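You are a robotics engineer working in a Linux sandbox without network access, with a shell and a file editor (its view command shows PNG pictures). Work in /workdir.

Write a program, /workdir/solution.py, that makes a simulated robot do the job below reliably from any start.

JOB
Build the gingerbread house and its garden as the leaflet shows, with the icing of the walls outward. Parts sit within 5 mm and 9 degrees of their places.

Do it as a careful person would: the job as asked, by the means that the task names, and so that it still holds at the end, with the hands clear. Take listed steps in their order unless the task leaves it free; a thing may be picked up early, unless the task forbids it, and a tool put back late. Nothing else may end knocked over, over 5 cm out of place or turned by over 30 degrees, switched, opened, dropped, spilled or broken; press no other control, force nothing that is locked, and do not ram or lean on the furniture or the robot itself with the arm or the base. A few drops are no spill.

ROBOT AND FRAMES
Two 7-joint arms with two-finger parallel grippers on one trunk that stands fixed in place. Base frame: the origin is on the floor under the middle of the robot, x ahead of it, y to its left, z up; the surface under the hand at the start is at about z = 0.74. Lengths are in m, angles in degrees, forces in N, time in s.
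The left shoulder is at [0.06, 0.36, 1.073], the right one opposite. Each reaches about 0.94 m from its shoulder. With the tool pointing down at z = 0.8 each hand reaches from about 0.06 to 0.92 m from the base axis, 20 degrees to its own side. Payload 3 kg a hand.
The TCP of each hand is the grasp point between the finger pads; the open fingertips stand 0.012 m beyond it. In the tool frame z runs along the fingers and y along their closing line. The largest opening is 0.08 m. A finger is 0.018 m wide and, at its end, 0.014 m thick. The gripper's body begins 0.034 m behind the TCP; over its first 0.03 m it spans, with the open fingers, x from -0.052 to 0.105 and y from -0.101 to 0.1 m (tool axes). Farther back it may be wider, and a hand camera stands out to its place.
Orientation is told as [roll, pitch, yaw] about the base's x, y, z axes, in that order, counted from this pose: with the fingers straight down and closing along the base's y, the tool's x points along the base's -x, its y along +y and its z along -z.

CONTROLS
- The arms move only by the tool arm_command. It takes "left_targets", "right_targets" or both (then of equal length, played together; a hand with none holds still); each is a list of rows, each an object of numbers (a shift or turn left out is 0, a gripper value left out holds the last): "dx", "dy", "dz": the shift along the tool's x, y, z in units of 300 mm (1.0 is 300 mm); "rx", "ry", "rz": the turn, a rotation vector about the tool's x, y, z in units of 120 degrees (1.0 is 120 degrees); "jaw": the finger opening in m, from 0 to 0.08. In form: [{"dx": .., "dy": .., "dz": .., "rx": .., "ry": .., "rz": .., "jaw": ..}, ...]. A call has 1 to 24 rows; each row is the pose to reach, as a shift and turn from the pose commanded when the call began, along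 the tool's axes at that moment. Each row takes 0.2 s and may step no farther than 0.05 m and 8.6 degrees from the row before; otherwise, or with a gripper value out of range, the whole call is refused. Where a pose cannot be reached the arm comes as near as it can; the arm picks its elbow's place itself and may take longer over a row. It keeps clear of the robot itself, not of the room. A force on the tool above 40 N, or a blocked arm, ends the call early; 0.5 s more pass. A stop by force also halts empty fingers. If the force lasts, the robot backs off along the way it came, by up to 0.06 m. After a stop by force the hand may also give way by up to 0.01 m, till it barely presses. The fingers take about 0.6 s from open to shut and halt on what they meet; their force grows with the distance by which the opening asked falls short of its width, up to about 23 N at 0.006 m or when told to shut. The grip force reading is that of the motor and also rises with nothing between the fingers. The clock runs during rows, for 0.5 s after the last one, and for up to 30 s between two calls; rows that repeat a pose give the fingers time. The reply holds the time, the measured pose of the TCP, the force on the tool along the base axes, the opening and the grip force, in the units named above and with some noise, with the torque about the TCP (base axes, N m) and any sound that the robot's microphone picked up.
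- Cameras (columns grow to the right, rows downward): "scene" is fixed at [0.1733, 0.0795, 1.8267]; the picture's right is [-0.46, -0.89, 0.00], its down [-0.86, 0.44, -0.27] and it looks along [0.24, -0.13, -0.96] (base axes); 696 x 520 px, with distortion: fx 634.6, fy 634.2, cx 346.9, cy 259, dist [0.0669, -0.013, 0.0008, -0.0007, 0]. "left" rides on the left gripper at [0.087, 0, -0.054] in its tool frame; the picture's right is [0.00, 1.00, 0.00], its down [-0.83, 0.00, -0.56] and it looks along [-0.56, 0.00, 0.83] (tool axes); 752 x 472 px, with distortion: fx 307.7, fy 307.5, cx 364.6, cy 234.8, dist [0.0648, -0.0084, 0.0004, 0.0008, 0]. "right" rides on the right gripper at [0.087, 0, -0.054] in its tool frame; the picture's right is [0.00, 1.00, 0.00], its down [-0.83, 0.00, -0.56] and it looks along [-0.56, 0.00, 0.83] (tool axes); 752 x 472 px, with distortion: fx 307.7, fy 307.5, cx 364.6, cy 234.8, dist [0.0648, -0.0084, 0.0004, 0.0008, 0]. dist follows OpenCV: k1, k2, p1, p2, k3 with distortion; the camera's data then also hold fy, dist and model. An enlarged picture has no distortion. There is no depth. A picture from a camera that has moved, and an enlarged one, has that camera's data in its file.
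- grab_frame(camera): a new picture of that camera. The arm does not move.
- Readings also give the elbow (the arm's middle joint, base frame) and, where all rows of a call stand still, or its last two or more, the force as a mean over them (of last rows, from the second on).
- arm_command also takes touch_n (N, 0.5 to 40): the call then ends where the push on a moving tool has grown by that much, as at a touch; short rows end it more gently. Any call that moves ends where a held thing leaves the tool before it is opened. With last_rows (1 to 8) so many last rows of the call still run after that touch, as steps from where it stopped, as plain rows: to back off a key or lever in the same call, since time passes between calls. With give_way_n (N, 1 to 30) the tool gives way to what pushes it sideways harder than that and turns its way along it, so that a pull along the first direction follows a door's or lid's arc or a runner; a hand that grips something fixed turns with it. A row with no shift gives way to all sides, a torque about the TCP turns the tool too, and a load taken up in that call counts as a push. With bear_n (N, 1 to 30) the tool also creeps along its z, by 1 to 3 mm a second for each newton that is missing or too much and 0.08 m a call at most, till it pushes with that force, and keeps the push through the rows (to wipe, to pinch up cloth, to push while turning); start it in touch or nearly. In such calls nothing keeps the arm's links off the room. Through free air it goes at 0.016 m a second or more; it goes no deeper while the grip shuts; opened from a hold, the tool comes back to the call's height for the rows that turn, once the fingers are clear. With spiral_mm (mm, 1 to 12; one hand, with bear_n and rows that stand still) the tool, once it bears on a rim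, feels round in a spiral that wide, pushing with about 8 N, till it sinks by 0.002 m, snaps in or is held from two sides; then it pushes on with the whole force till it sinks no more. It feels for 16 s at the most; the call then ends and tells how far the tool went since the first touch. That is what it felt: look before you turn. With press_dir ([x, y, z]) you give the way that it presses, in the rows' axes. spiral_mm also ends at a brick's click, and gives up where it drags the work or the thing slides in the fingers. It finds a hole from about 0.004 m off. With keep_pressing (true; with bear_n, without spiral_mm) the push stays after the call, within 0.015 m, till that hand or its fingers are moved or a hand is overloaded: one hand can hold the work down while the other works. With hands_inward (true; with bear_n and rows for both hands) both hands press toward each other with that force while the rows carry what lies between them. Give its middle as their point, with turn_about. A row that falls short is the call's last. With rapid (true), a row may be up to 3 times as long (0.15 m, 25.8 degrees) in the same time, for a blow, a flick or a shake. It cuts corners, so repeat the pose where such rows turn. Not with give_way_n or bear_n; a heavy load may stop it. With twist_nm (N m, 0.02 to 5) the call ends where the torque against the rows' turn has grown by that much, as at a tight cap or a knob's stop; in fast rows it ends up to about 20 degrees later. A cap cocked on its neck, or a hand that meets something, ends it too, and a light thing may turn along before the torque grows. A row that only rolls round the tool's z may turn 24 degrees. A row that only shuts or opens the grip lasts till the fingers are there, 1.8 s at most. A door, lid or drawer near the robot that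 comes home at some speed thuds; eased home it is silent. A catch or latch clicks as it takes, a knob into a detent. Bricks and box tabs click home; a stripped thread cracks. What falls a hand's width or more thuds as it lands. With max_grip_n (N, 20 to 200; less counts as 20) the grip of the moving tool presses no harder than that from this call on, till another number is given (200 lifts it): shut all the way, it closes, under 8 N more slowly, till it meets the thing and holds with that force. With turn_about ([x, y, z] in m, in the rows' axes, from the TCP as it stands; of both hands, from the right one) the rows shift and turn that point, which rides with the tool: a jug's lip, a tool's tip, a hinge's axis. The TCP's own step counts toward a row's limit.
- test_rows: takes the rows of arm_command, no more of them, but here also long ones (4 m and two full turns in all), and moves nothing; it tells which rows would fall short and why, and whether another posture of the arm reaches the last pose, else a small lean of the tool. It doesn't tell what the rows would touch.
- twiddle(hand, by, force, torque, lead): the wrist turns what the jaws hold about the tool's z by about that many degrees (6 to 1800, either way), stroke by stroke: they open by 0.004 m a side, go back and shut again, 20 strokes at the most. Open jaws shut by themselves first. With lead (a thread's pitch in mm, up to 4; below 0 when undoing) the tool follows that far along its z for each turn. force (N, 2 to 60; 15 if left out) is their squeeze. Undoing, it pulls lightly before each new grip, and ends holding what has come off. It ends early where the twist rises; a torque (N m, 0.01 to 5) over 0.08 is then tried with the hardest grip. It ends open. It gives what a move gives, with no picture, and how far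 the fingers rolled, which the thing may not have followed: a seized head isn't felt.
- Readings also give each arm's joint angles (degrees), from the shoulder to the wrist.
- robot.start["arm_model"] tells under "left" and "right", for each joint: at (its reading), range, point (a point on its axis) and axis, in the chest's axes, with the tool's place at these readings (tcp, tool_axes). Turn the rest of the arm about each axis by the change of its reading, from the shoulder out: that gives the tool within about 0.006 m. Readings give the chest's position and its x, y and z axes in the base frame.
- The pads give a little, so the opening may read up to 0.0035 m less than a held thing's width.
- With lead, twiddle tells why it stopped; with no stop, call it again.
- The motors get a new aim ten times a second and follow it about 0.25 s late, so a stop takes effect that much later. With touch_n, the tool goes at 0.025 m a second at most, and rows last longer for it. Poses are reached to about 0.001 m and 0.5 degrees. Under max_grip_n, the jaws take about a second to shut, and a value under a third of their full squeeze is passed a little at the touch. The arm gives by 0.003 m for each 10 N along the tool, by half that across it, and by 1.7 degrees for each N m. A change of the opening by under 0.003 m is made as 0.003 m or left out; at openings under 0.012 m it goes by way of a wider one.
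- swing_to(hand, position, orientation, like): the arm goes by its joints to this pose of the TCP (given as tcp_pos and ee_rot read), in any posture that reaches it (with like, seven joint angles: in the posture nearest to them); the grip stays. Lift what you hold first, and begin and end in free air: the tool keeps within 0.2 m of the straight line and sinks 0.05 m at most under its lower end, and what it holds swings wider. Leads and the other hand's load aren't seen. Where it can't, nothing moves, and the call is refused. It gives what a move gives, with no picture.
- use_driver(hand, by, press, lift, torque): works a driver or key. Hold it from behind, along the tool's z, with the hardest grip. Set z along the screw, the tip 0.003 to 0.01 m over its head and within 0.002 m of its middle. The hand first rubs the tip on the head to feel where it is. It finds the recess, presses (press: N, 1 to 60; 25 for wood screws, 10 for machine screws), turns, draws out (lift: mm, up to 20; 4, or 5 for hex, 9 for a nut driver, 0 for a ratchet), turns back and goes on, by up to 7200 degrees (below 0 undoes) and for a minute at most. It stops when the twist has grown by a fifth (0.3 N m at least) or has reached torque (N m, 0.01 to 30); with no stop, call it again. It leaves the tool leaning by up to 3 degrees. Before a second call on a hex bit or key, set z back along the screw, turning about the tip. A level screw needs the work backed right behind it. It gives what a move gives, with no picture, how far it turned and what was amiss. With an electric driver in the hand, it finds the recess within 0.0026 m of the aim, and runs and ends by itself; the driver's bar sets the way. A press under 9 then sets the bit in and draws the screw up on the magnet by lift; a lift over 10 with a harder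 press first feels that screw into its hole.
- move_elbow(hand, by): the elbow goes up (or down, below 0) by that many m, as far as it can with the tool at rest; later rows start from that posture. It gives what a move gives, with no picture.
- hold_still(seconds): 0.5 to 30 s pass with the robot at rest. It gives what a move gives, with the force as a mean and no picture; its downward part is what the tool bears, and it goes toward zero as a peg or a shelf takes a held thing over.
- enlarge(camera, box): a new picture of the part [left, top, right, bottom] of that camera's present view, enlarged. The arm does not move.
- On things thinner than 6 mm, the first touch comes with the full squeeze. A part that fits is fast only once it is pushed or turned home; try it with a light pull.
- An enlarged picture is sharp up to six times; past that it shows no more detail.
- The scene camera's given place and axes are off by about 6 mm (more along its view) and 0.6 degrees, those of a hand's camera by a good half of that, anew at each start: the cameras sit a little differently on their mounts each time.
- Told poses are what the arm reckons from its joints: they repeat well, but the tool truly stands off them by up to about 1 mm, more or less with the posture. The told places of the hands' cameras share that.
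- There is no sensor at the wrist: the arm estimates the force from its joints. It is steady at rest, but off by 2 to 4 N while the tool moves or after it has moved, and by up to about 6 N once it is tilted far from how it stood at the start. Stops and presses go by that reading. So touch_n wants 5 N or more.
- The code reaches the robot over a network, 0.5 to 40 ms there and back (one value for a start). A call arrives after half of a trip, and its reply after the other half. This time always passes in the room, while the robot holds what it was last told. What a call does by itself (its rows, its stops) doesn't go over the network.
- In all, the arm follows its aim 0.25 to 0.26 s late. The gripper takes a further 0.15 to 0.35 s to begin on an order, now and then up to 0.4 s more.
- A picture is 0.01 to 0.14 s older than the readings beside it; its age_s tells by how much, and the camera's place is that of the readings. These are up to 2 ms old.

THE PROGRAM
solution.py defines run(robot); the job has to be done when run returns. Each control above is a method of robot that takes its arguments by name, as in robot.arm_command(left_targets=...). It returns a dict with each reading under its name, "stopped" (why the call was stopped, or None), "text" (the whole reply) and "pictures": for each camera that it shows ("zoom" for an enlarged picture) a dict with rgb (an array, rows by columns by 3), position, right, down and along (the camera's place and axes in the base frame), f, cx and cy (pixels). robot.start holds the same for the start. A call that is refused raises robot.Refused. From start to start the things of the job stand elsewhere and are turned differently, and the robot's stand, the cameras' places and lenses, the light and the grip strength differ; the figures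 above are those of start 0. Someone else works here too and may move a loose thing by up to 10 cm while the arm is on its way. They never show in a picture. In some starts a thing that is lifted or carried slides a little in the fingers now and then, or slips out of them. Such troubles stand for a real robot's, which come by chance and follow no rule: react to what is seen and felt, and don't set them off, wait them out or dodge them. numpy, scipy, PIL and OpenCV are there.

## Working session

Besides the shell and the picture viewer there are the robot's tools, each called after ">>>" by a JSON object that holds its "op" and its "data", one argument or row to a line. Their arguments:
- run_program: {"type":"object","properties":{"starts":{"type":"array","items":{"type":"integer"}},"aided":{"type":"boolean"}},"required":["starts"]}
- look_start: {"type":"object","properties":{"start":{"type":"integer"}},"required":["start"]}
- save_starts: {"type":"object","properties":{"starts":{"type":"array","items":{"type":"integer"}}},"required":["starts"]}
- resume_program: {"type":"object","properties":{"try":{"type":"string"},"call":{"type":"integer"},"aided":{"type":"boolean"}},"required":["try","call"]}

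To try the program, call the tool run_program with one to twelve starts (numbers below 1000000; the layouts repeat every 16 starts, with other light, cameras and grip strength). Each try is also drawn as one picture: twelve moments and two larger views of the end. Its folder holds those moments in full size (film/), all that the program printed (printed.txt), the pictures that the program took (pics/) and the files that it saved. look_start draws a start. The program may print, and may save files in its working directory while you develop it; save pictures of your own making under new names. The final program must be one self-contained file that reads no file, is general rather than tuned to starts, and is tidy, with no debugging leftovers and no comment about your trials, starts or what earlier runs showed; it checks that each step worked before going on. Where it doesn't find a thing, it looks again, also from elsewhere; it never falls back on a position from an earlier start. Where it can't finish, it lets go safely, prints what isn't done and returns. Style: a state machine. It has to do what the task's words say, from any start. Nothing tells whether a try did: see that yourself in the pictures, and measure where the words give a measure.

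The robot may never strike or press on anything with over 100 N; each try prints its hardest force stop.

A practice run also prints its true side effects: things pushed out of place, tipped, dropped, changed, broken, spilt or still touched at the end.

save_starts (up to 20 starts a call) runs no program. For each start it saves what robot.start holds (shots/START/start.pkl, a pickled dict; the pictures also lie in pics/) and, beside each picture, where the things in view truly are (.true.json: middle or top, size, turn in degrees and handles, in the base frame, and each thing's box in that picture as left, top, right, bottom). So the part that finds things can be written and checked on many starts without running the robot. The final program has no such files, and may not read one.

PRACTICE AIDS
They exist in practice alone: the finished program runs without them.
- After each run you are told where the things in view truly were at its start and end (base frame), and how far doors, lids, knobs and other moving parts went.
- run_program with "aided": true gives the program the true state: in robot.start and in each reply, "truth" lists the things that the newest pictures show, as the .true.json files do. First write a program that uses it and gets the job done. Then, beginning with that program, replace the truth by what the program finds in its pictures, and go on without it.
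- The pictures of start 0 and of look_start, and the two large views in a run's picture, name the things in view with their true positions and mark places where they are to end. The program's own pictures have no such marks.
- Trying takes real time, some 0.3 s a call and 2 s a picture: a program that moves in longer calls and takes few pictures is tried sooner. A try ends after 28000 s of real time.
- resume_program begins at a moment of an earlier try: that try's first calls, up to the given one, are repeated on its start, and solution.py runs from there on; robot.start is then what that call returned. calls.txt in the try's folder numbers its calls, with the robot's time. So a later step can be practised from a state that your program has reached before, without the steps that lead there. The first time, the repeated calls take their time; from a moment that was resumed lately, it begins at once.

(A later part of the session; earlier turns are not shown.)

```bash
cd /workdir/dev/src; cat 70_job.py; cat ../debug.py ../build.py
```

```text
# ------------------------------------------------------------------------------------------ job

State = Enum("State", "SURVEY NEXT CHOOSE SEARCH STUDY PLAN PICK CARRY SET_DOWN ALIGN SEAT RELEASE VERIFY RECOVER "
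                      "INSPECT LET_GO PARK DONE")


class Job:
    """The state machine.  Each state is a method that returns the next state or raises a Setback."""

    PATIENCE = 10

    def __init__(self, robot):
        self.world = World(Rig(robot))
        self.strategy = Strategy(self.world)
        self.surveyed, self.inspections = False, 0
        self.step, self.setbacks, self.searches, self.failed_grips = None, 0, 0, []
        self.part = self.needed = self.last_seen = self.origin = self.route = self.arm = None
        self.stance = self.seat_pose = self.height = self.wide = None
        self.drift, self.witness, self.seatings = np.eye(4), False, 0

    def run(self):
        state = State.SURVEY
        while state is not State.DONE:
            try:
                state = getattr(self, state.name.lower())()
            except Setback as setback:
                print(f"{self.step.kind.name if self.step else 'table'}, {state.name.lower()}: {setback}")
                self.setbacks += 1
                following = State.RECOVER if self.setbacks < self.PATIENCE + 3 else State.LET_GO
                state = {State.LET_GO: State.PARK, State.PARK: State.DONE}.get(state, following)
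        for step in self.steps_left():
            print(f"Not done: {step.kind.name}")

    def steps_left(self):
        return [step for step in STEPS if not any(part.step is step for part in self.world.parts)]

    def candidates(self):
        return [part for part in self.world.parts if part.kind is self.step.kind and part.step is None]

    # Finding out what to do.

    def survey(self):
        self.world.survey()
        self.surveyed = True
        return State.NEXT

    def next(self):
        left = self.steps_left()
        self.step, self.setbacks, self.searches, self.failed_grips = left[0] if left else None, 0, 0, []
        self.last_seen = None
        return State.CHOOSE if left else State.INSPECT

    def choose(self):
        """Of the parts that would do for the step, takes the easiest; but first one that the step would wall in."""
        parts = [part for part in self.candidates() if part.pose is not None]
        if self.setbacks >= self.PATIENCE:
            return State.PARK
        if len(parts) < sum(step.kind is self.step.kind for step in self.steps_left()) and not (parts and self.searches):
            return State.SEARCH
        goal = self.strategy.goal(self.step)
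        plans = [len(parts) > 1 and self.strategy.direct(part, goal, self.failed_grips) for part in parts]
        self.needed = parts[np.argmin([plan.cost if plan else 99 - part.centre[2] / 100 for part, plan in zip(parts, plans)])]
        self.part = self.strategy.endangered(self.step) or self.needed
        return State.PLAN if self.part.slab is self.world.rack else State.STUDY

    def search(self):
        """Looks for the step's parts, first where one was last seen and then farther and farther from there."""
        world, from_rack = self.world, any(self.step.kind is kind for kind, _ in RACK_PARTS)
        near = self.last_seen if self.last_seen is not None else (world.rack if from_rack else world.board).centre
        places = [(slab, np.array(aside)) for slab in world.slabs for aside in ((0, 0, 0), (150, 0, 0))]
        places.append((world.board, np.array((0, -170, 0))))
        places.sort(key=lambda place: norm(place[0].centre + place[1] - near) + norm(place[1]))
        slab, aside = places[self.searches % len(places)]
        self.searches += 1
        if self.searches == 2:
            world.overlook()
        world.sweep(slab, [part for part in world.parts if part in world.waiting() or part in self.candidates()], aside)
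        if all(part.pose is None for part in self.candidates()):
            raise Setback("not found")
        return State.CHOOSE

    def study(self):
        """Looks closely at the chosen part, to know just how it lies."""
        part = self.part
        self.last_seen = part.centre
        found = self.world.fit_part(part, self.world.study(part))
        if found.quality < (0.35 if part.slab else 0.55):
            part.pose = part.slab = None
            self.setbacks += 0.5
            return State.SEARCH
        part.pose = found.pose
        return State.PLAN

    def plan(self):
        """Plans to bring the part to its place, to lay it down in a better way first or to clear what hinders it."""
        part, strategy = self.part, self.strategy
        goal = strategy.goal(next(step for step in self.steps_left() if step.kind is part.kind))
        self.route = strategy.direct(part, goal, self.failed_grips) if part is self.needed else None
        if part.detours < 3 and (not self.route or self.route.cost > 9):
            bound = self.route.cost + 1 if self.route else np.inf
            shun = None if part is self.needed else self.needed
            self.route = strategy.detour(part, goal, self.failed_grips, shun, bound) or self.route
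        if self.route:
            return State.PICK
        if part is not self.needed:
            part.detours += 1
            return State.CHOOSE
        self.part = strategy.obstacle(part)
        if self.part in (None, part):
            self.failed_grips = []
            raise Setback("no grip would do")
        return State.STUDY

    # Moving a part.

    def pick(self):
        """Looks at the part once more from just above, grips it and lifts it."""
        world, part, (_, arm, hold, stance, _) = self.world, self.part, self.route
        self.arm, self.last_seen, self.height, self.wide = arm, part.centre, None, hold.width + 2 * stance.gap
        arm.grip(self.wide)
        above = raised(backed_off(stance.tool), 35)
        joints = arm.chain.follow(stance.joints, above)
        if joints is None:
            self.failed_grips.append(stance.tool)
            raise Setback("the part cannot be reached")
        world.bring(arm, above, joints)
        view = arm.look(part.centre, part.shape.radius + 15)
        found = fit(part, [view], world.scene(part), (1, 1, 0.3, 0.3, 0.3, 1), (4, 2.5, 1.5), frame(part.centre))
        if found.quality < 0.3 and view.fill(part, world.scene(part))[1] > 0.25:
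            self.setbacks += 1
            return State.STUDY if self.setbacks < self.PATIENCE else State.PARK
        tool = shifted(stance.tool, (found.quality > 0.3) * (moved(found.pose, part.shape.centre) - part.centre))
        self.failed_grips.append(stance.tool)
        arm.move(backed_off(tool), 5, touch=10)
        arm.move(tool, 2.5, touch=8)
        arm.pinch(hold.width)
        if not (arm.gripping and -5.5 < arm.opening - hold.width < 2.5 and arm.opening > 2):
            raise Setback(f"the fingers closed to {arm.opening:.0f} mm")
        self.failed_grips.pop()
        arm.load, arm.held, self.seatings = part, inverse(hold.tool), 0
        self.origin = Target(part.pose, part.slab, part.kind.depth * bool(part.slab), ((0.8, 0), (4, 1), (8, 2)))
        way, part.slab = part.pose[:3, 2] if self.origin.depth else UP, None
        arm.move(shifted(arm.tool, way * 25), 4)
        return State.CARRY

    def check_hold(self):
        if not self.arm.gripping:
            raise Setback("the part slipped out of the fingers")
        self.part.pose = self.arm.tool @ self.arm.held
        self.last_seen = self.part.centre

    def tool_at(self, height, turn=0.0):
        """Where the tool has to be told to go for the held part to stand at a height over its place."""
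        middle = frame(self.seat_pose[:3, 3])
        pose = raised(middle @ frame(rz=turn) @ inverse(middle) @ self.seat_pose, height)
        return inverse(self.drift) @ pose @ inverse(self.arm.held)

    def carry(self):
        """Brings the part over its place, to where it hangs clear of all round it."""
        world, arm, part, target = self.world, self.arm, self.part, self.route.target
        self.check_hold()
        building = target.slab is world.base
        if building:
            target.pose = self.strategy.goal(self.step).pose
        planner = world.planner(arm)
        self.stance = planner.best_stance(planner.placings(part.kind, inverse(arm.held), self.route.hold.width, target))
        if not self.stance:
            self.seatings += 3
            raise Setback("the part cannot be set down with this grip")
        self.seat_pose, self.drift = self.stance.tool @ arm.held, np.eye(4)
        self.wide = self.route.hold.width + 2 * self.stance.gap
        heights = np.arange(target.depth + 10, 150, 4)
        poses = np.array([self.tool_at(height, target.turn) @ arm.held for height in heights])
        self.height = heights[np.argmax(planner.relief.clearance(moved(poses, part.shape.skin)) >= 7)]
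        above = self.tool_at(self.height, target.turn)
        joints = arm.chain.follow(self.stance.joints, above)
        if joints is None:
            self.seatings += 3
            raise Setback("the place cannot be reached")
        if norm(offset(arm.tool, above)) < 25:
            arm.move(above, 4, touch=10)
        else:
            world.bring(arm, above, joints)
        self.check_hold()
        if not building:
            return State.SET_DOWN
        self.call_witness()
        return State.ALIGN

    def open_and_rise(self):
        arm, arm.load = self.arm, None
        arm.grip(self.wide)
        arm.move(backed_off(arm.tool), 5)
        arm.move(raised(arm.tool, 35), 10)

    def set_down(self):
        """Lays the part aside, or puts it back, to take it anew from there."""
        part, target = self.part, self.route.target
        self.arm.glide(self.tool_at(self.stance.drop), 2, touch=7)
        self.check_hold()
        if part.pose[2, 3] > self.seat_pose[2, 3] + self.stance.drop + 6:
            raise Setback("the part was held up over its resting place")
        part.pose, part.slab, part.detours = self.seat_pose, target.slab, part.detours + 1
        self.failed_grips = []
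        self.open_and_rise()
        return State.CHOOSE

    # Building a part in.

    def call_witness(self):
        """Brings the other arm's camera to where it sees the held part from the side, and its place."""
        world, part, tool = self.world, self.part, self.stance.tool
        points = np.vstack([part.marks, moved(self.seat_pose, part.shape.core)])
        scene, middle = world.scene(part), points.mean(0)
        scene += hand_bodies(tool, self.arm.opening)

        def worth(camera):
            sideways = abs(unit(middle - camera.origin) @ tool[:3, 1])
            return 4 * camera.sees(points, scene).mean() + 2 * min(sideways, 0.65)

        planner = world.planner(self.arm.other)
        planner.others = np.array([self.arm.joints, self.stance.joints])
        self.witness = planner.visit(planner.viewpoints(middle, (340, 410, 480), (45, 55, 65), worth))
        if not self.witness:
            world.park(self.arm.other)

    def look_at_place(self):
        """Views of the part and its place by the witness and by the hand's own camera, corrected by the base."""
        world, point = self.world, self.seat_pose[:3, 3]
        middle = (self.part.centre + point) / 2
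        views = [self.arm.other.look(middle, self.part.shape.radius + 55)] if self.witness else []
        views.append(self.arm.look())
        before = world.base.pose
        if not world.track_base(views):
            raise Setback("the base is not where it was")
        self.seat_pose = world.base.pose @ inverse(before) @ self.seat_pose
        self.drift = [world.anchor(view, point) for view in views][-1]
        return views

    def fit_in_hand(self, views, leeway):
        tool, spread = self.drift @ self.arm.tool, leeway * np.array([3, 0.6, 3, 2, 6, 2])
        reaches = (8, 5, 3, 2, 1.5) if leeway > 0.3 else (2, 1.5)
        found = fit(Body(self.part.shape, tool @ self.arm.held), views, self.world.scene(self.part), spread, reaches, tool)
        return found._replace(pose=inverse(tool) @ found.pose)

    def measure_hold(self, views, margin):
        """Fits the part in the fingers; that it has slipped much is believed only if the fit is better by the margin."""
        stayed, slipped = (self.fit_in_hand(views, leeway) for leeway in (0.2, 1 if self.witness else 0.4))
        found = slipped if slipped.quality > stayed.quality + margin else stayed
        if found.quality > 0.35:
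            self.arm.held = found.pose
        self.part.pose = self.drift @ self.arm.tool @ self.arm.held

    def align(self):
        """Measures the part against its place, and lowers it to just over the mouth."""
        target = self.route.target
        self.check_hold()
        views = self.look_at_place()
        self.measure_hold(views, 0.02)
        for support in self.world.scene(*self.world.slabs):
            if self.part.kind is TREE_TOP and support.step and norm(support.pose[:3, 3] - self.seat_pose[:3, 3]) < 10:
                support.pose = self.world.fit_part(support, views).pose
                self.seat_pose[:2, 3] = moved(support.pose, (0, 0, 40))[:2]
        if self.height < target.depth + 25:
            return State.SEAT
        self.arm.move(self.tool_at(self.height - 4, target.turn), 3, touch=8)
        self.height = target.depth + 12
        self.arm.move(self.tool_at(self.height, target.turn), 2.5, touch=7)
        return State.ALIGN

    def seat(self):
        """Lowers the part gently into its place."""
        arm, target = self.arm, self.route.target
        self.seatings += 1
        if target.turn:
            arm.move(self.tool_at(self.height - 2), 2, touch=10)
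        arm.move(self.tool_at(target.depth + 4), 2, touch=7)
        goal = self.tool_at(self.stance.drop)
        if not arm.glide(goal, 1.5, touch=7, lead=self.tool_at(target.depth + 2)) and arm.tool[2, 3] > goal[2, 3] + 2.5:
            arm.glide(goal, 1.0, touch=7)
        self.check_hold()
        self.measure_hold(self.look_at_place(), 0.15)
        shift, turn = difference(self.part.shape, self.part.pose, raised(self.seat_pose, self.stance.drop))
        if shift > 4.5 or turn > 8:
            raise Setback(f"the part stopped {shift:.0f} mm and {turn:.0f} degrees off its place")
        return State.RELEASE

    def release(self):
        self.part.pose, self.part.slab = self.seat_pose, self.world.base
        self.open_and_rise()
        return State.VERIFY

    def verify(self):
        """Checks that the part sits in its place."""
        world, part = self.world, self.part
        views = self.look_at_place()
        for leeway, closer in ((0.6, True), (0.85, False)):
            found = fit(part, views, world.scene(part), (3, 3, 4, 4, 4, 4), (6, 4, 2.5, 1.5))
            shift, turn = difference(part.shape, found.pose, self.seat_pose)
            if found.quality > 0.45 and shift < 5 * leeway and turn < 9 * leeway:
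                part.pose, part.step = found.pose, self.step
                return State.NEXT
            if closer:
                views = world.study(part)
                for view in views:
                    world.anchor(view, part.centre)
        part.pose, part.slab = (found.pose, world.base) if found.quality > 0.45 else (None, None)
        raise Setback(f"the part sits {shift:.0f} mm and {turn:.0f} degrees off its place")

    def inspect(self):
        return State.PARK

    # When things go wrong, and at the end.

    def recover(self):
        """After a setback: tries again with the part if it is still held, or puts it back; else begins the step anew."""
        arm = self.arm
        if not self.surveyed:
            return State.SURVEY if self.setbacks < 3 else State.PARK
        if arm and arm.load and arm.gripping:
            if self.height and norm((arm.tool @ arm.held - self.seat_pose)[:2, 3]) < 15:
                arm.move(raised(arm.tool, max(self.tool_at(self.height)[2, 3] - arm.tool[2, 3], 0)), 3)
            if (self.seatings >= 4 and self.origin.slab is not self.world.base) or self.setbacks >= self.PATIENCE:
                self.route = self.route._replace(target=self.origin)
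            return State.CARRY
        if arm and arm.load:
            self.part.pose = None
        if arm and (arm.load or arm.tool[2, 3] < self.world.table + 160):
            self.open_and_rise()
        return State.CHOOSE if self.step else State.INSPECT

    def let_go(self):
        """Lowers what is still held until it touches something, and leaves it there."""
        if self.arm and self.arm.load:
            self.arm.glide(raised(self.arm.tool, self.world.table + 15 - self.arm.tool[2, 3]), 3, touch=6)
            self.open_and_rise()
        return State.PARK

    def park(self):
        for arm in self.world.arms:
            self.world.park(arm)
        return State.DONE


def run(robot):
    Job(robot).run()
# ---- development only
import pickle, time, traceback, sys
_LOG=open('log.txt','w',buffering=1); _REC=[]; _VIEWS={}; _N=[0]; _JOB=[None]; _TRUTH=[[]]; _STATE=['']
_NAMES={id(v):k for k,v in list(globals().items()) if isinstance(v,Shape)}
np.set_printoptions(precision=1,suppress=True,linewidth=200)
def _py(T): return np.r_[T[:3,3],Rotation.from_matrix(T[:3,:3]).as_euler('xyz',degrees=True)]
def _log(*a): print(*a,file=_LOG)
def _idx(j): return -1 if j is None or j.step is None else [s is j.step for s in STEPS].index(True)
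def _pack(bs): return [(_NAMES[id(b.shape)],b.pose.copy()) for b in bs]
_call=Rig.call
def _rcall(self,control,**kw):
    _N[0]+=1
    try: r=_call(self,control,**kw)
    except Setback as e:
        _log('   REFUSED',_N[0],str(e)[:300]); raise
    if r.get('truth'): _TRUTH[0]=r['truth']
    if r.get('stopped'): _log('   STOP',_N[0],control,r['stopped'][:200].replace('stopped in row','row'),[np.round(r[h+'_wrist_force'],1) for h in('left','right')])
    snd=[l for l in r.get('text','').split('\n') if 'sound' in l.lower() or 'heard' in l.lower()]
    if snd: _log('   SOUND',_N[0],snd)
    return r
Rig.call=_rcall
_look=Arm.look
def _alook(self,*a,**k):
    v=_look(self,*a,**k); v.n=_N[0]; v.arm=self; v.truth=_TRUTH[0]; return v
Arm.look=_alook
_fit=fit
def fit(body,views,scene,*a,**k):
    f=_fit(body,views,scene,*a,**k); who=sys._getframe(1).f_code.co_name
    if who=='refine': return f
    if who not in('fits','<listcomp>'): _note(who,body,views,scene,f)
    return f
def _note(who,body,views,scene,f):
    nm=_NAMES[id(body.shape)]; c=moved(f.pose,body.shape.centre)
    _REC.append(dict(who=who,step=_idx(_JOB[0]),state=_STATE[0],name=nm,start=body.pose.copy(),pose=f.pose,q=f.quality,scene=_pack(scene),
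        views=[dict(n=v.n,pose=v.pose.copy(),focus=v.focus,middle=v.middle,lens=v.lens,hands=_pack(v.hands),gain=v.arm.gain) for v in views]))
    P=moved(f.pose,body.shape.corners); mid=(P.min(0)+P.max(0))/2
    tr=[(np.array(t['centre'])*1000-mid,t.get('tilt')) for t in views[-1].truth if 'centre' in t and norm(np.array(t['centre'])*1000-mid)<9 and who!='anchor'][:1]
    _log(f'   #{len(_REC)-1} {who} {nm} v{[v.n for v in views]} q={f.quality:.2f}/{f.last:.2f} d={offset(body.pose,f.pose)}',*(['T',*tr[0]] if tr else []))
_refine=refine
def refine(kind,pose,views,scene,floor):
    f=_refine(kind,pose,views,scene,floor); _note('refine',Body(kind.shape,pose),views,scene,f); _log('      at',_py(f.pose)); return f
def _wrap(name):
    m=getattr(Job,name)
    def w(self):
        _JOB[0]=self; _STATE[0]=name; t=time.process_time(); n=_N[0]
        if name!='next': _log(f'{_idx(self)} {name.upper()} call {n} clock {self.world.rig.readings["clock"]:.0f}')
        try: r=m(self)
        except Setback as e:
            _log('   SETBACK',e); raise
        finally:
            if time.process_time()-t>3: _log(f'   cpu {time.process_time()-t:.1f}')
        if name=='plan' and r is State.PICK:
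            p=self.route; _log(f'   {self.part.kind.name} {p.arm.name} cost {p.cost:.1f} w {p.hold.width} hold {_py(p.hold.tool@DOWN)} gap {p.pick.gap} tool {_py(p.pick.tool@DOWN)}')
            if p.target.slab is not self.world.base: _log(f'   NOTE detour({self.part.kind.name})')
        if name=='pick': _log(f'   opening {self.arm.opening:.1f} squeeze {self.arm.squeeze:.0f} width {self.route.hold.width}')
        if name=='carry': _log(f'   cost {self.stance.cost:.1f} gap {self.stance.gap} drop {self.stance.drop} height {self.height} witness {self.witness} tool {_py(self.stance.tool@DOWN)}')
        if name=='verify': _log('   placed',offset(self.seat_pose,self.part.pose))
        if name=='next' and _idx(self)>=_STOP: return State.PARK
        if r is State.PARK and name!='inspect' and self.step is not None and _SKIP and not (self.arm and self.arm.load):
            _log('   NOTE SKIPPED'); self.world.parts.append(Part(self.step.kind,None,None)); self.world.parts[-1].step=self.step; return State.NEXT
        return r
    setattr(Job,name,w)
_STOP=99; _SKIP=True
for _s in State:
    if _s is not State.DONE: _wrap(_s.name.lower())
_print=print
def print(*a,**k):
    if k or not str(a[0]).startswith('Not done'): _print(*a,**k)
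def run(robot):
    try: Job(robot).run()
    except Exception:
        _log(traceback.format_exc()); print(traceback.format_exc()[-600:])
    finally:
        j=_JOB[0]; _log('END calls',_N[0],'cpu',round(time.process_time()))
        pickle.dump(dict(rec=_REC,parts=[(p.kind.name,p.pose,p.step is not None) for p in j.world.parts],slabs=_pack([s for s in j.world.slabs if s.pose is not None]),leaflets=_pack(j.world.leaflets),
            arms=[(a.mount,a.shift,a.gain) for a in j.world.arms],start=dict(robot.start),homes=[p.slab is not None for p in j.world.parts]),open('rec.pkl','wb'))
"""build.py [dev|final] [extra.py ...] -> /workdir/solution.py (dev appends debug.py); always writes dev/sol.py (for offline use)"""
import sys,glob,os
here=os.path.dirname(os.path.abspath(__file__))
text=''.join(open(f).read() for f in sorted(glob.glob(here+'/src/*.py')))
open(here+'/sol.py','w').write(text)
mode=sys.argv[1] if len(sys.argv)>1 else None
if mode=='dev': text+='\n\n'+open(here+'/debug.py').read()
for f in sys.argv[2:]: text+='\n\n'+open(f).read()
if mode: open(here+'/../solution.py','w').write(text)
```

```bash
cd /workdir; sed -n 1,110p runs/023_start26/log.txt | cut -c1-230 | grep -v "^   #.*anchor" | sed -n 45,100p
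```

```text
      at [ 477.2 -265.2  764.7   29.4   90.   -60.7]
   #41 refine LOLLIPOP v[54, 57, 60] q=0.91/0.78 d=[-0.1 -0.  -0.  -0.  -0.  -0.1]
      at [ 533.4 -119.7  775.   -11.7  -56.  -127.8]
   #42 refine RED_GUMDROP v[54, 57, 60] q=0.91/0.86 d=[ -0.2   0.1  -1.5  -1.8  -5.6 142.7]
      at [ 460.1 -129.9  740.3    0.    -0.1   16.6]
   #43 refine RED_GUMDROP v[54, 57, 60] q=0.90/0.81 d=[ 0.1  0.7 -1.7 -1.4  0.  39.2]
      at [ 557.8 -143.9  740.5   -0.     0.    18.5]
   #44 refine GREEN_GUMDROP v[54, 57, 60] q=0.98/1.00 d=[  0.2  -0.3  -0.7  -1.4   0.2 145.9]
      at [ 376.8 -340.   758.1    0.    -0.1   16. ]
   #45 refine GREEN_GUMDROP v[54, 57, 60] q=0.93/0.90 d=[ 0.5 -0.2 -0.5 -3.  -4.2 -2.3]
      at [ 368.  -109.4  741.9   -0.3   -8.4  -22.7]
   cpu 24.6
0 CHOOSE call 60 clock 82
   cpu 4.3
0 PLAN call 60 clock 82
   front gable left cost 0.6 w 8 hold [ 0.  0. 70.  0. -0.  0.] gap 7 tool [550.  282.7 827.9   0.3  -0.2 -90.2]
0 PICK call 60 clock 82
   #46 pick GABLE v[65] q=0.98/0.98 d=[-0.4 -0.2  0.  -0.2 -0.2  0.2] T [-0.2 -0.3 -0.4] 0
   opening 7.0 squeeze 20 width 8
0 CARRY call 69 clock 119
   cost 0.2 gap 7 drop 1.5 height 23 witness True tool [499.1  29.8 829.9  -0.    0.  -90. ]
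0 ALIGN call 73 clock 128
   #47 track_base BASE v[75, 77] q=0.99/1.00 d=[-0.2  0.2  0.2  0.   0.   0. ] T [-0.2  0.  -0.1] 0
   #50 fit_in_hand GABLE v[75, 77] q=0.91/0.89 d=[-0.3 -0.4 -0.7 -0.4  0.3  0.3] T [-0.   0.1  0.4] 1
   #51 fit_in_hand GABLE v[75, 77] q=0.91/0.90 d=[-0.  -0.4 -1.6 -0.4  0.3  0.3] T [-0.1  0.3  1.3] 1
0 SEAT call 77 clock 130
   #52 track_base BASE v[81, 83] q=0.98/0.99 d=[-0.1  0.2  0.3  0.  -0.  -0. ] T [-0.3  0.1 -0.2] 0
   #55 fit_in_hand GABLE v[81, 83] q=0.90/0.87 d=[-0.3  0.5 -0.3  0.4  0.3  0.3] T [-0.2 -0.2  0.4] 1
   #56 fit_in_hand GABLE v[81, 83] q=0.87/0.96 d=[ 3.2  3.3 -1.5  2.1 -2.   1.1] T [-1.9  1.   2. ] 1
0 RELEASE call 83 clock 136
0 VERIFY call 86 clock 140
   #57 track_base BASE v[88, 90] q=0.98/1.00 d=[-0.1  0.1  0.1  0.  -0.  -0. ] T [-0.1  0.1 -0. ] 0
   #60 verify GABLE v[88, 90] q=0.91/0.99 d=[ 0.4  0.8  0.   0.6 -0.3 -0.2] T [-0.6  0.3 -0.3] 0
   placed [ 0.4  0.8  0.   0.6 -0.3 -0.2]
1 CHOOSE call 90 clock 142
1 PLAN call 90 clock 142
   back gable left cost 0.7 w 8 hold [   0.    0.   70.    0.    0. -180.] gap 7 tool [605.6 366.9 827.6   0.2   0.2  90.1]
1 PICK call 90 clock 142
   #61 pick GABLE v[96] q=0.93/0.93 d=[-0.5 -0.   0.1  0.2  0.1 -0.1] T [-0.3 -0.2 -0.2] 0
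   opening 7.3 squeeze 20 width 8
1 CARRY call 100 clock 162
   cost 0.3 gap 7 drop 1.5 height 23 witness True tool [591.1  29.7 829.9  -0.    0.  -90. ]
1 ALIGN call 105 clock 173
   #62 track_base BASE v[107, 109] q=0.95/0.92 d=[-0.6  0.1  0.1  0.   0.  -0. ] T [-0.2 -0.4  0. ] 0
   #65 fit_in_hand GABLE v[107, 109] q=0.91/0.93 d=[-3.   0.3 -0.3  0.2  2.  -0.1] T [-0.2  1.   1.5] 0
   #66 fit_in_hand GABLE v[107, 109] q=0.89/0.88 d=[-7.4  0.5  0.6  0.3  5.5 -0.2] T [0.  1.9 1.5] 0
1 SEAT call 109 clock 175
   STOP 111 arm_command row 11 (left hand): the force on the tool changed by as much as was asked; the commanded pose now lies on the row's line, as far along as the tool got [array([-0.4, -1.8,  1.9]), array([-0.4, -0.3,  1.5])]
   STOP 112 arm_command row 6 (left hand): the force on the tool changed by as much as was asked; the commanded pose now lies on the row's line, as far along as the tool got [array([-0.7, -2.6,  2.2]), array([-0.4, -0.2,  1.5])]
   #67 track_base BASE v[114, 116] q=0.92/0.85 d=[-0.5  0.2  0.3  0.   0.   0. ] T [-0.3 -0.3 -0.2] 0
   #70 fit_in_hand GABLE v[114, 116] q=0.95/0.97 d=[-1.7  0.2  0.1  0.2  1.3 -0. ] T [0.5 1.5 1.4] 2
   #71 fit_in_hand GABLE v[114, 116] q=0.94/0.96 d=[-3.7  0.4  0.7  0.2  3.  -0.1] T [0.6 1.8 1.3] 2
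   SETBACK the part stopped 7 mm and 1 degrees off its place
1 RECOVER call 116 clock 183
1 CARRY call 117 clock 185
   cost 0.1 gap 7 drop 1.5 height 23 witness True tool [591.1  30.3 830.2   0.4   3.3 -89.9]
```

```bash
cd /workdir; ls runs/023_start26 runs/023_start26/pics | head -20; head -5 runs/023_start26/calls.txt; cat dev/show.py dev/sum.py
```

```text
runs/023_start26:
calls.txt
film
film.png
log.txt
pics
printed.txt
rec.pkl
solution.py

runs/023_start26/pics:
000_left.json
000_left.png
000_right.json
000_right.png
000_scene.json
000_scene.png
004_left.json
004_left.png
007_right.json
1 1.8 s swing_to
2 3.4 s swing_to
3 4.4 s hold_still
4 4.4 s grab_frame
5 5.4 s hold_still
"""show.py RUN idx idx ... : overlays of recorded fits -> pics/a.png ; 'f' prefix = full picture"""
from off import *
import glob,sol
def load(run):
    d=glob.glob(f'/workdir/runs/*{run}')[-1]; return d,pickle.load(open(d+'/rec.pkl','rb'))
def unpack(L): return [Body(getattr(sol,n),p) for n,p in L]
def views(d,r):
    out=[]
    for v in r['views']:
        calls=[l.split() for l in open(d+'/calls.txt') if l[0].isdigit()]
        k=[int(l[0]) for l in calls if l[3] in('grab_frame','enlarge')].index(v['n'])
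        f=sorted((g for g in glob.glob(d+'/pics/*.png') if '/000_' not in g),key=lambda g:int(os.path.basename(g).split('_')[0]))[k]
        p=dict(rgb=cv2.imread(f)[...,::-1],f=v['focus'][0],fy=v['focus'][1],cx=v['middle'][0]+.5,cy=v['middle'][1]+.5,dist=v['lens'])
        out.append(View(p,v['pose'],unpack(v['hands']),v['gain'])); out[-1].n=v['n']
    return out
if __name__=='__main__':
    ims=[];full=False
    for a in sys.argv[1:]:
        if 'start' in a: d,R=load(a); continue
        full=a[0]=='f'; k=int(a.lstrip('f')); r=R['rec'][k]; b=Body(getattr(sol,r['name']),r['pose']); sc=unpack(r['scene'])
        for v in views(d,r):
            im=draw(v,[b]+sc,[b]+sc) if full else draw(v,[b],sc,crop=b,size=380)
            ims.append(label(im,f"#{k} {r['who']} {r['name']} v{v.n} q{r['q']:.2f}"))
    grid(ims,2 if full else min(4,len(ims)))
"""sum.py RUNGLOB : one line per step, with what went wrong"""
import sys,glob,re
verbose='-v' in sys.argv
for d in sorted(glob.glob('/workdir/runs/'+sys.argv[1]+'*')):
    print('==',d.split('/')[-1]); line='';cur=None;bad=False;state=''
    def flush():
        if line and (bad or verbose): print(line)
    for l in open(d+'/log.txt'):
        l=l.rstrip(); m=re.match(r'(-?\d+) ([A-Z_]+) call (\d+)',l)
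        if m:
            state=m[2]
            if m[1]!=cur: flush(); cur=m[1]; line=f'{cur}@{m[3]}:'; bad=False
            if state in('SEARCH','LET_GO','RECOVER'): line+=f' {state}@{m[3]}'; bad=True
        elif l.startswith('END') or l.startswith('Traceback') or not l.startswith(' '): flush(); line=''; print(l)
        elif 'SETBACK' in l or 'REFUSED' in l: line+=f' [{state}: {l.strip()[8:110]}]'; bad=True
        elif 'SOUND' in l: line+=' '+l.strip()[:90]; bad=True
        elif 'STOP' in l: line+=f' stop({state[:2]}{l.split()[1]}{"" if "as much as was asked" in l else " "+" ".join(l.split()[2:])[:90]})'; bad=bad or state!='SEAT' or "as much as was asked" not in l
        elif m:=re.search(r'(left|right) cost ([\d.]+) w ([\d.]+)',l): line+=f' {m[1][0]}{m[2]}'; bad=bad or float(m[2])>9
        elif m:=re.search(r'cost ([\d.]+) gap ([\d.]+) drop ([\d.]+) height ([\d.]+) witness (\w+)',l): line+=f' c{m[1]}/g{m[2]}/d{m[3]}'+('' if m[5]=='True' else ' NOWITNESS')
        elif m:=re.search(r'#(\d+) (pick|fit_in_hand|verify|refine|fit_part|track_base|inspect) .* q=([\d.]+)',l):
            if float(m[3])<0.5: line+=f' #{m[1]}{m[2][:4]}={m[3]}'; bad=bad or cur!='-1'
        elif 'placed' in l: line+=' '+re.sub(r'\s+',' ',l[9:])
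        elif 'cpu' in l and float(l.split()[-1])>12 and cur!='-1': line+=' cpu'+l.split()[-1]; bad=True
        elif 'NOTE' in l: line+=' '+l.strip()[5:]; bad=True
    flush()
```

```bash
cd /workdir/dev; python show.py 023_start26 65 66 70 f66
```

```text
(no output)
```

View /workdir/pics/a.png

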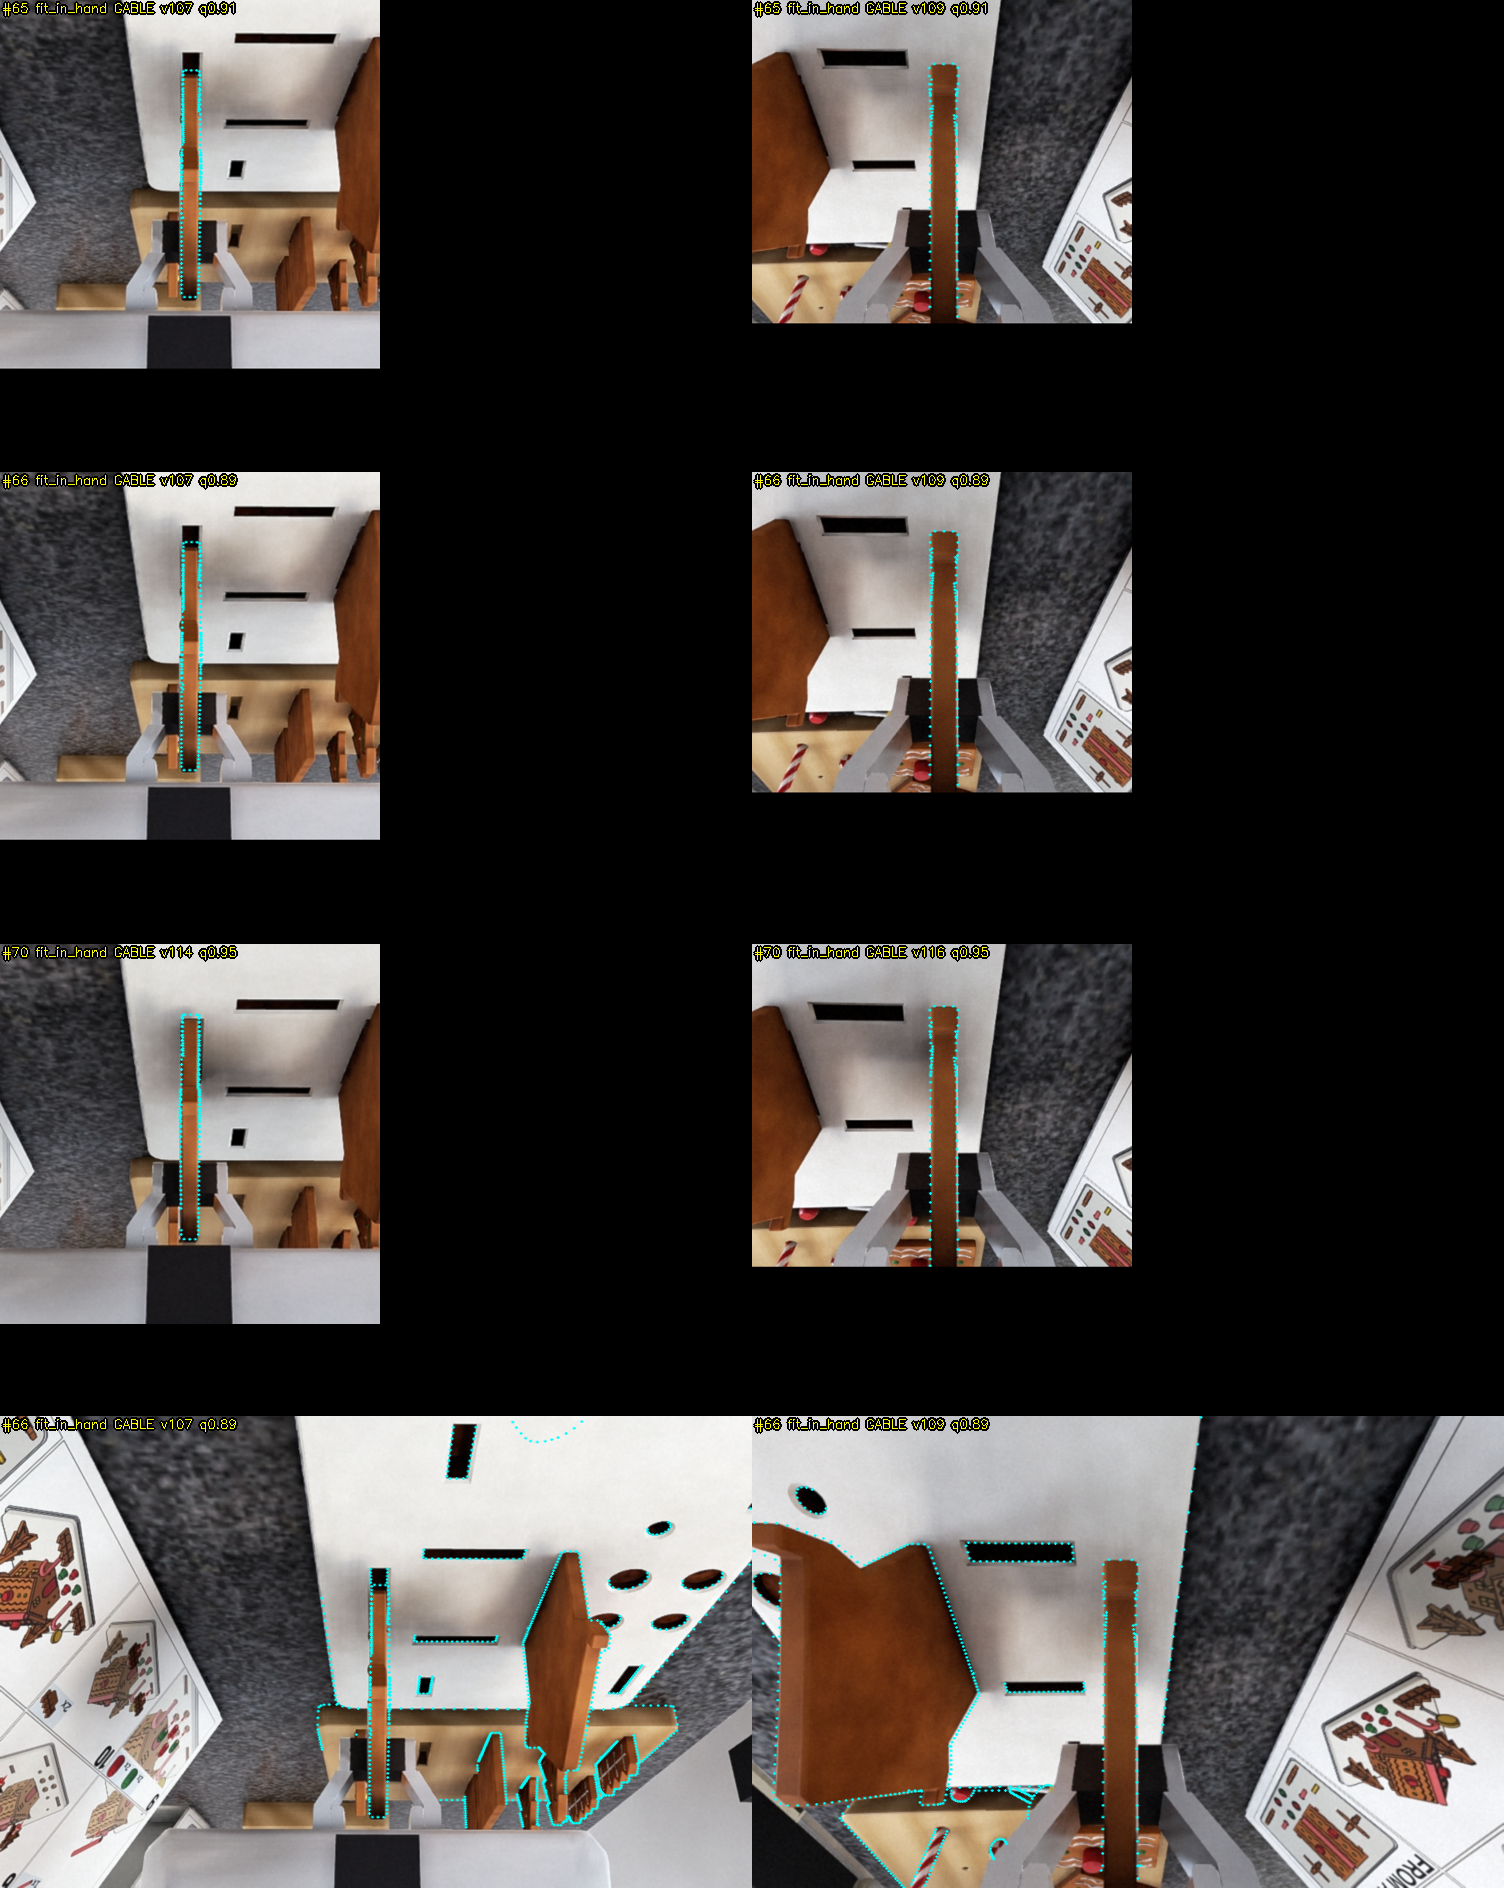

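```bash
cd /workdir; for s in 19 25; do echo == $s; awk '/^[123] /{p=1} /^4 /{p=0} p' runs/023_start$s/log.txt | grep -E "fit_in_hand|STOP|SETBACK|^[123] (SEAT|PICK)|placed" | sed -e 's/the force on the tool changed.*got//' -e 's/arm_command//' | cut -c1-170 | head -42; done
```

```text
== 19
1 PICK call 91 clock 148
   #65 fit_in_hand GABLE v[108, 110] q=0.79/0.76 d=[-3.9 -0.2 -0.7 -0.2  2.8 -0.4] T [-0.   0.6  0.7] 0
   #66 fit_in_hand GABLE v[108, 110] q=0.80/0.93 d=[-14.3  -0.6  -1.2  -0.2  11.7   0. ] T [-0.4  2.2  4. ] 0
1 SEAT call 110 clock 181
   STOP 112  row 10 (left hand):  [array([-0.2, -2.3,  1.3]), array([ 0.4,  0.3, -3.8])]
   STOP 113  row 6 (left hand):  [array([-0.5, -1.9,  0.6]), array([ 0.5,  0.4, -3.7])]
   #70 fit_in_hand GABLE v[115, 117] q=0.81/0.96 d=[-4.2  0.4 -0.9  0.3  3.4  0.1] T [0.1 2.3 2.2] 2
   #71 fit_in_hand GABLE v[115, 117] q=0.83/0.99 d=[-4.9  0.8 -7.3  0.8  3.   0. ]
   SETBACK the part stopped 8 mm and 4 degrees off its place
   #75 fit_in_hand GABLE v[122, 124] q=0.91/0.94 d=[-3.1  0.2 -0.8  0.1  2.6 -0.2] T [-0.2  3.9  3.3] 6
   #76 fit_in_hand GABLE v[122, 124] q=0.87/0.93 d=[-1.4  0.3 -6.1  0.4  0.6 -0. ]
1 SEAT call 124 clock 195
   STOP 126  row 10 (left hand):  [array([-1.1, -1.3,  1.8]), array([ 0.2,  0.2, -2.9])]
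   STOP 127  row 6 (left hand):  [array([-1.6, -1.1,  2.9]), array([ 0.2,  0.3, -2.9])]
   #80 fit_in_hand GABLE v[129, 131] q=0.88/0.94 d=[-1.4 -0.  -0.7 -0.   1.2 -0.1] T [-0.1  5.4  3.5] 9
   #81 fit_in_hand GABLE v[129, 131] q=0.88/0.96 d=[ 2.4  0.4 -5.5  0.3 -2.5 -0.1]
   SETBACK the part stopped 5 mm and 1 degrees off its place
   #85 fit_in_hand GABLE v[140, 142] q=0.57/0.92 d=[ 0.3  0.2 -0.8  0.2 -0.3  0.1] T [0.8 5.  3.8] 10
   #86 fit_in_hand GABLE v[140, 142] q=0.79/0.67 d=[11.8 -0.9  3.1 -0.9 -9.9 -0.2] T [0.4 3.  2.6] 10
1 SEAT call 142 clock 227
   #90 fit_in_hand GABLE v[146, 148] q=0.77/0.74 d=[-0.8  1.2 -0.2  0.9  0.6 -0.4] T [0.8 0.5 0.8] 1
   #91 fit_in_hand GABLE v[146, 148] q=0.84/0.90 d=[-2.7  1.9 -1.5  1.6  1.8 -0.2] T [0.9 1.1 2.4] 1
   placed [-0.3  1.4 -0.1  0.5  0.  -0.1]
2 PICK call 155 clock 239
   #100 fit_in_hand WALL v[171, 173] q=0.79/0.64 d=[ 0.6 -0.3 -0.2 -0.4  0.1  0.6] T [0.1 0.5 1.5] 0
   #101 fit_in_hand WALL v[171, 173] q=0.84/0.74 d=[ 1.5  0.3 -1.3 -0.3  0.2  1.3] T [-0.5 -0.4  2.5] 0
   #105 fit_in_hand WALL v[178, 180] q=0.82/0.70 d=[ 0.1  1.1  0.2  1.4  0.3 -0.3] T [-0.7 -1.   1.4] 0
   #106 fit_in_hand WALL v[178, 180] q=0.82/0.70 d=[-0.   1.8  0.2  1.7  0.6  0.4] T [-0.5 -1.5  1.3] 0
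2 SEAT call 180 clock 281
   #110 fit_in_hand WALL v[185, 187] q=0.83/0.72 d=[ 0.1  0.4 -0.4  0.5 -0.1 -0.6] T [-1.5 -0.3  1.8] 1
   #111 fit_in_hand WALL v[185, 187] q=0.88/0.86 d=[-3.1  1.  -1.   1.2 -1.2 -1.6] T [ 2.2 -0.4  2.2] 1
   placed [ 2.   0.2 -1.1  0.4 -1.1 -0.4]
3 PICK call 194 clock 295
   #120 fit_in_hand WALL v[209, 211] q=0.81/0.71 d=[ 0.1 -0.3 -0.8 -0.5 -0.5  0.7] T [0.6 0.1 0.6] 0
   #121 fit_in_hand WALL v[209, 211] q=0.81/0.72 d=[ 0.1  0.  -1.6 -0.5 -0.5  1.3] T [0.4 0.5 1.4] 0
   #125 fit_in_hand WALL v[216, 218] q=0.67/0.60 d=[ 0.2 -0.2 -0.4 -0.3  1.  -0.5] T [1.4 0.5 1.1] 1
   #126 fit_in_hand WALL v[216, 218] q=0.71/0.78 d=[ 0.7  0.8 -1.6  0.8  1.5 -0.6] T [1.9 1.3 2.2] 1
3 SEAT call 218 clock 332
   STOP 221  row 8 (left hand):  [array([-1.2, -1. ,  2.2]), array([ 2.8,  0.1, -0.2])]
   STOP 222  row 5 (left hand):  [array([-0.4,  0.1,  1.2]), array([ 1.5, -0.2, -0.6])]
   #130 fit_in_hand WALL v[224, 226] q=0.55/0.94 d=[ 2.8 -0.  -0.3 -0.  -3.4 -0.2] T [ 3.6 -0.   2.4] 1
   #131 fit_in_hand WALL v[224, 226] q=0.59/1.00 d=[ 4.3 -0.3 -0.4 -0.3 -5.3 -0.3] T [ 4.2 -0.1  2.1] 1
== 25
1 PICK call 91 clock 152
   #65 fit_in_hand GABLE v[108, 110] q=0.89/0.84 d=[ 0.6 -0.7 -1.2 -0.4 -0.3 -0.5] T [ 0.5 -0.2  0.5] 0
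   #66 fit_in_hand GABLE v[108, 110] q=0.93/0.90 d=[ 1.1 -1.1 -1.7 -0.4 -0.3 -0.7] T [ 1.1 -0.5  1. ] 0
1 SEAT call 110 clock 185
   STOP 112  row 9 (left hand):  [array([-0.1,  0.2, -1.1]), array([-0.3,  0.8,  2. ])]
   #70 fit_in_hand GABLE v[115, 117] q=0.84/0.77 d=[ 0.1 -0.6  0.2 -0.4 -0.3  0.2] T [ 1.1 -0.1  1.4] 0
   #71 fit_in_hand GABLE v[115, 117] q=0.84/0.77 d=[-0.1 -1.2  0.3 -0.8 -0.3  0.1] T [ 1.  -0.3  1.3] 0
   placed [-0.2  1.4 -0.1  0.5 -0.2  0. ]
2 PICK call 124 clock 199
   #80 fit_in_hand WALL v[140, 142] q=0.72/0.79 d=[ 0.6 -0.4 -1.1 -0.5  0.2  0.3] T [ 0.7 -1.   1.1] 0
   #81 fit_in_hand WALL v[140, 142] q=0.78/0.82 d=[ 1.8 -0.3 -3.8 -0.4  1.   0.3] T [ 1.8 -2.2  3.7] 0
   #85 fit_in_hand WALL v[147, 149] q=0.76/0.79 d=[ 0.5  1.1 -0.3  1.1 -0.5  0.3] T [ 2.6 -2.2  3.8] 1
   #86 fit_in_hand WALL v[147, 149] q=0.75/0.76 d=[ 0.7  1.4 -0.8  1.2 -0.3  0.5] T [ 3.1 -2.2  4.4] 1
2 SEAT call 149 clock 248
   STOP 152  row 8 (left hand):  [array([ 0.8,  0. , -0.2]), array([ 0. , -0.4,  2.2])]
   STOP 153  row 4 (left hand):  [array([0.3, 1.1, 0.8]), array([-0.7, -0.1,  2.9])]
   #90 fit_in_hand WALL v[155, 157] q=0.61/0.67 d=[-1.1  0.3  0.   0.3  1.1 -0.8] T [ 1.3 -2.4  3.8] 1
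   #91 fit_in_hand WALL v[155, 157] q=0.80/0.59 d=[-1.9  0.7  2.   0.8 -1.9 -1.5] T [ 0.9 -0.1  1.7] 1
   SETBACK the part stopped 8 mm and 3 degrees off its place
   #95 fit_in_hand WALL v[164, 166] q=0.69/0.68 d=[ 0.1 -0.5  0.1 -0.7  1.1  1. ] T [ 1.5 -0.2  1.7] 2
   #96 fit_in_hand WALL v[164, 166] q=0.76/0.79 d=[ 1.2 -1.5 -1.5 -1.6  2.5  1.4] T [ 2.3 -1.8  3. ] 2
   #100 fit_in_hand WALL v[171, 173] q=0.76/0.79 d=[ 0.5  0.9 -0.4  0.9 -0.4  0.1] T [ 2.6 -1.7  3.9] 2
   #101 fit_in_hand WALL v[171, 173] q=0.77/0.79 d=[ 1.   1.1 -1.5  0.9 -0.1  0.2] T [ 3.2 -2.1  5.1] 2
2 SEAT call 173 clock 278
   STOP 176  row 8 (left hand):  [array([-0.6,  2.5,  0. ]), array([-0.2,  0. ,  1.6])]
   STOP 177  row 5 (left hand):  [array([ 0.3,  1.6, -0.5]), array([-0.4, -0.5,  1.6])]
   #105 fit_in_hand WALL v[179, 181] q=0.55/0.64 d=[-0.8  0.4 -0.   0.4  0.7 -0.7] T [ 1.3 -2.2  3.6] 1
   #106 fit_in_hand WALL v[179, 181] q=0.79/0.61 d=[-1.8  0.7  1.8  0.8 -2.1 -1.6] T [0.8 0.2 1.5] 1
   SETBACK the part stopped 8 mm and 3 degrees off its place
   #110 fit_in_hand WALL v[188, 190] q=0.71/0.67 d=[-0.2 -0.4 -0.1 -0.5  1.2  1.2] T [ 1.3 -0.2  2.2] 2
   #111 fit_in_hand WALL v[188, 190] q=0.82/0.82 d=[ 1.3 -1.5 -1.5 -1.6  2.4  1.6] T [ 2.4 -2.   3.4] 2
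   #115 fit_in_hand WALL v[195, 197] q=0.76/0.77 d=[ 0.4  0.9 -0.3  0.9 -0.3  0.1] T [ 2.8 -2.2  3.3] 1
   #116 fit_in_hand WALL v[195, 197] q=0.77/0.78 d=[ 0.9  1.1 -1.2  0.9 -0.   0.2] T [ 3.3 -2.4  4.2] 1
2 SEAT call 197 clock 308
   STOP 200  row 10 (left hand):  [array([ 0.5,  0.1, -0.6]), array([0. , 0.5, 2.5])]
   STOP 201  row 4 (left hand):  [array([-1.7,  0.1,  0.7]), array([-0.4,  0.7,  2.5])]
   #120 fit_in_hand WALL v[203, 205] q=0.87/0.73 d=[ 0.2  0.4  0.1  0.4 -0.7 -0.5] T [ 1.4 -2.6  2.7] 1
   #121 fit_in_hand WALL v[203, 205] q=0.83/0.64 d=[-1.6  0.6  1.6  0.7 -1.8 -1.2] T [ 0.9 -0.3  1. ] 1
   SETBACK the part stopped 5 mm and 1 degrees off its place
   #125 fit_in_hand WALL v[212, 214] q=0.75/0.76 d=[-0.1 -0.4  0.  -0.4  0.4  0.1] T [ 2.8 -1.8  3.8] 1
   #126 fit_in_hand WALL v[212, 214] q=0.78/0.84 d=[-0.2 -1.5 -0.2 -1.5  0.6  0.2] T [ 2.5 -2.2  3.9] 1
   #130 fit_in_hand WALL v[219, 221] q=0.76/0.76 d=[ 0.3  1.  -0.2  1.1 -0.2  0.2] T [ 3.2 -2.5  4. ] 1
```

```bash
cd /workdir/dev; python show.py 023_start25 80 81 85 91 023_start19 100 125
```

```text
(no output)
```

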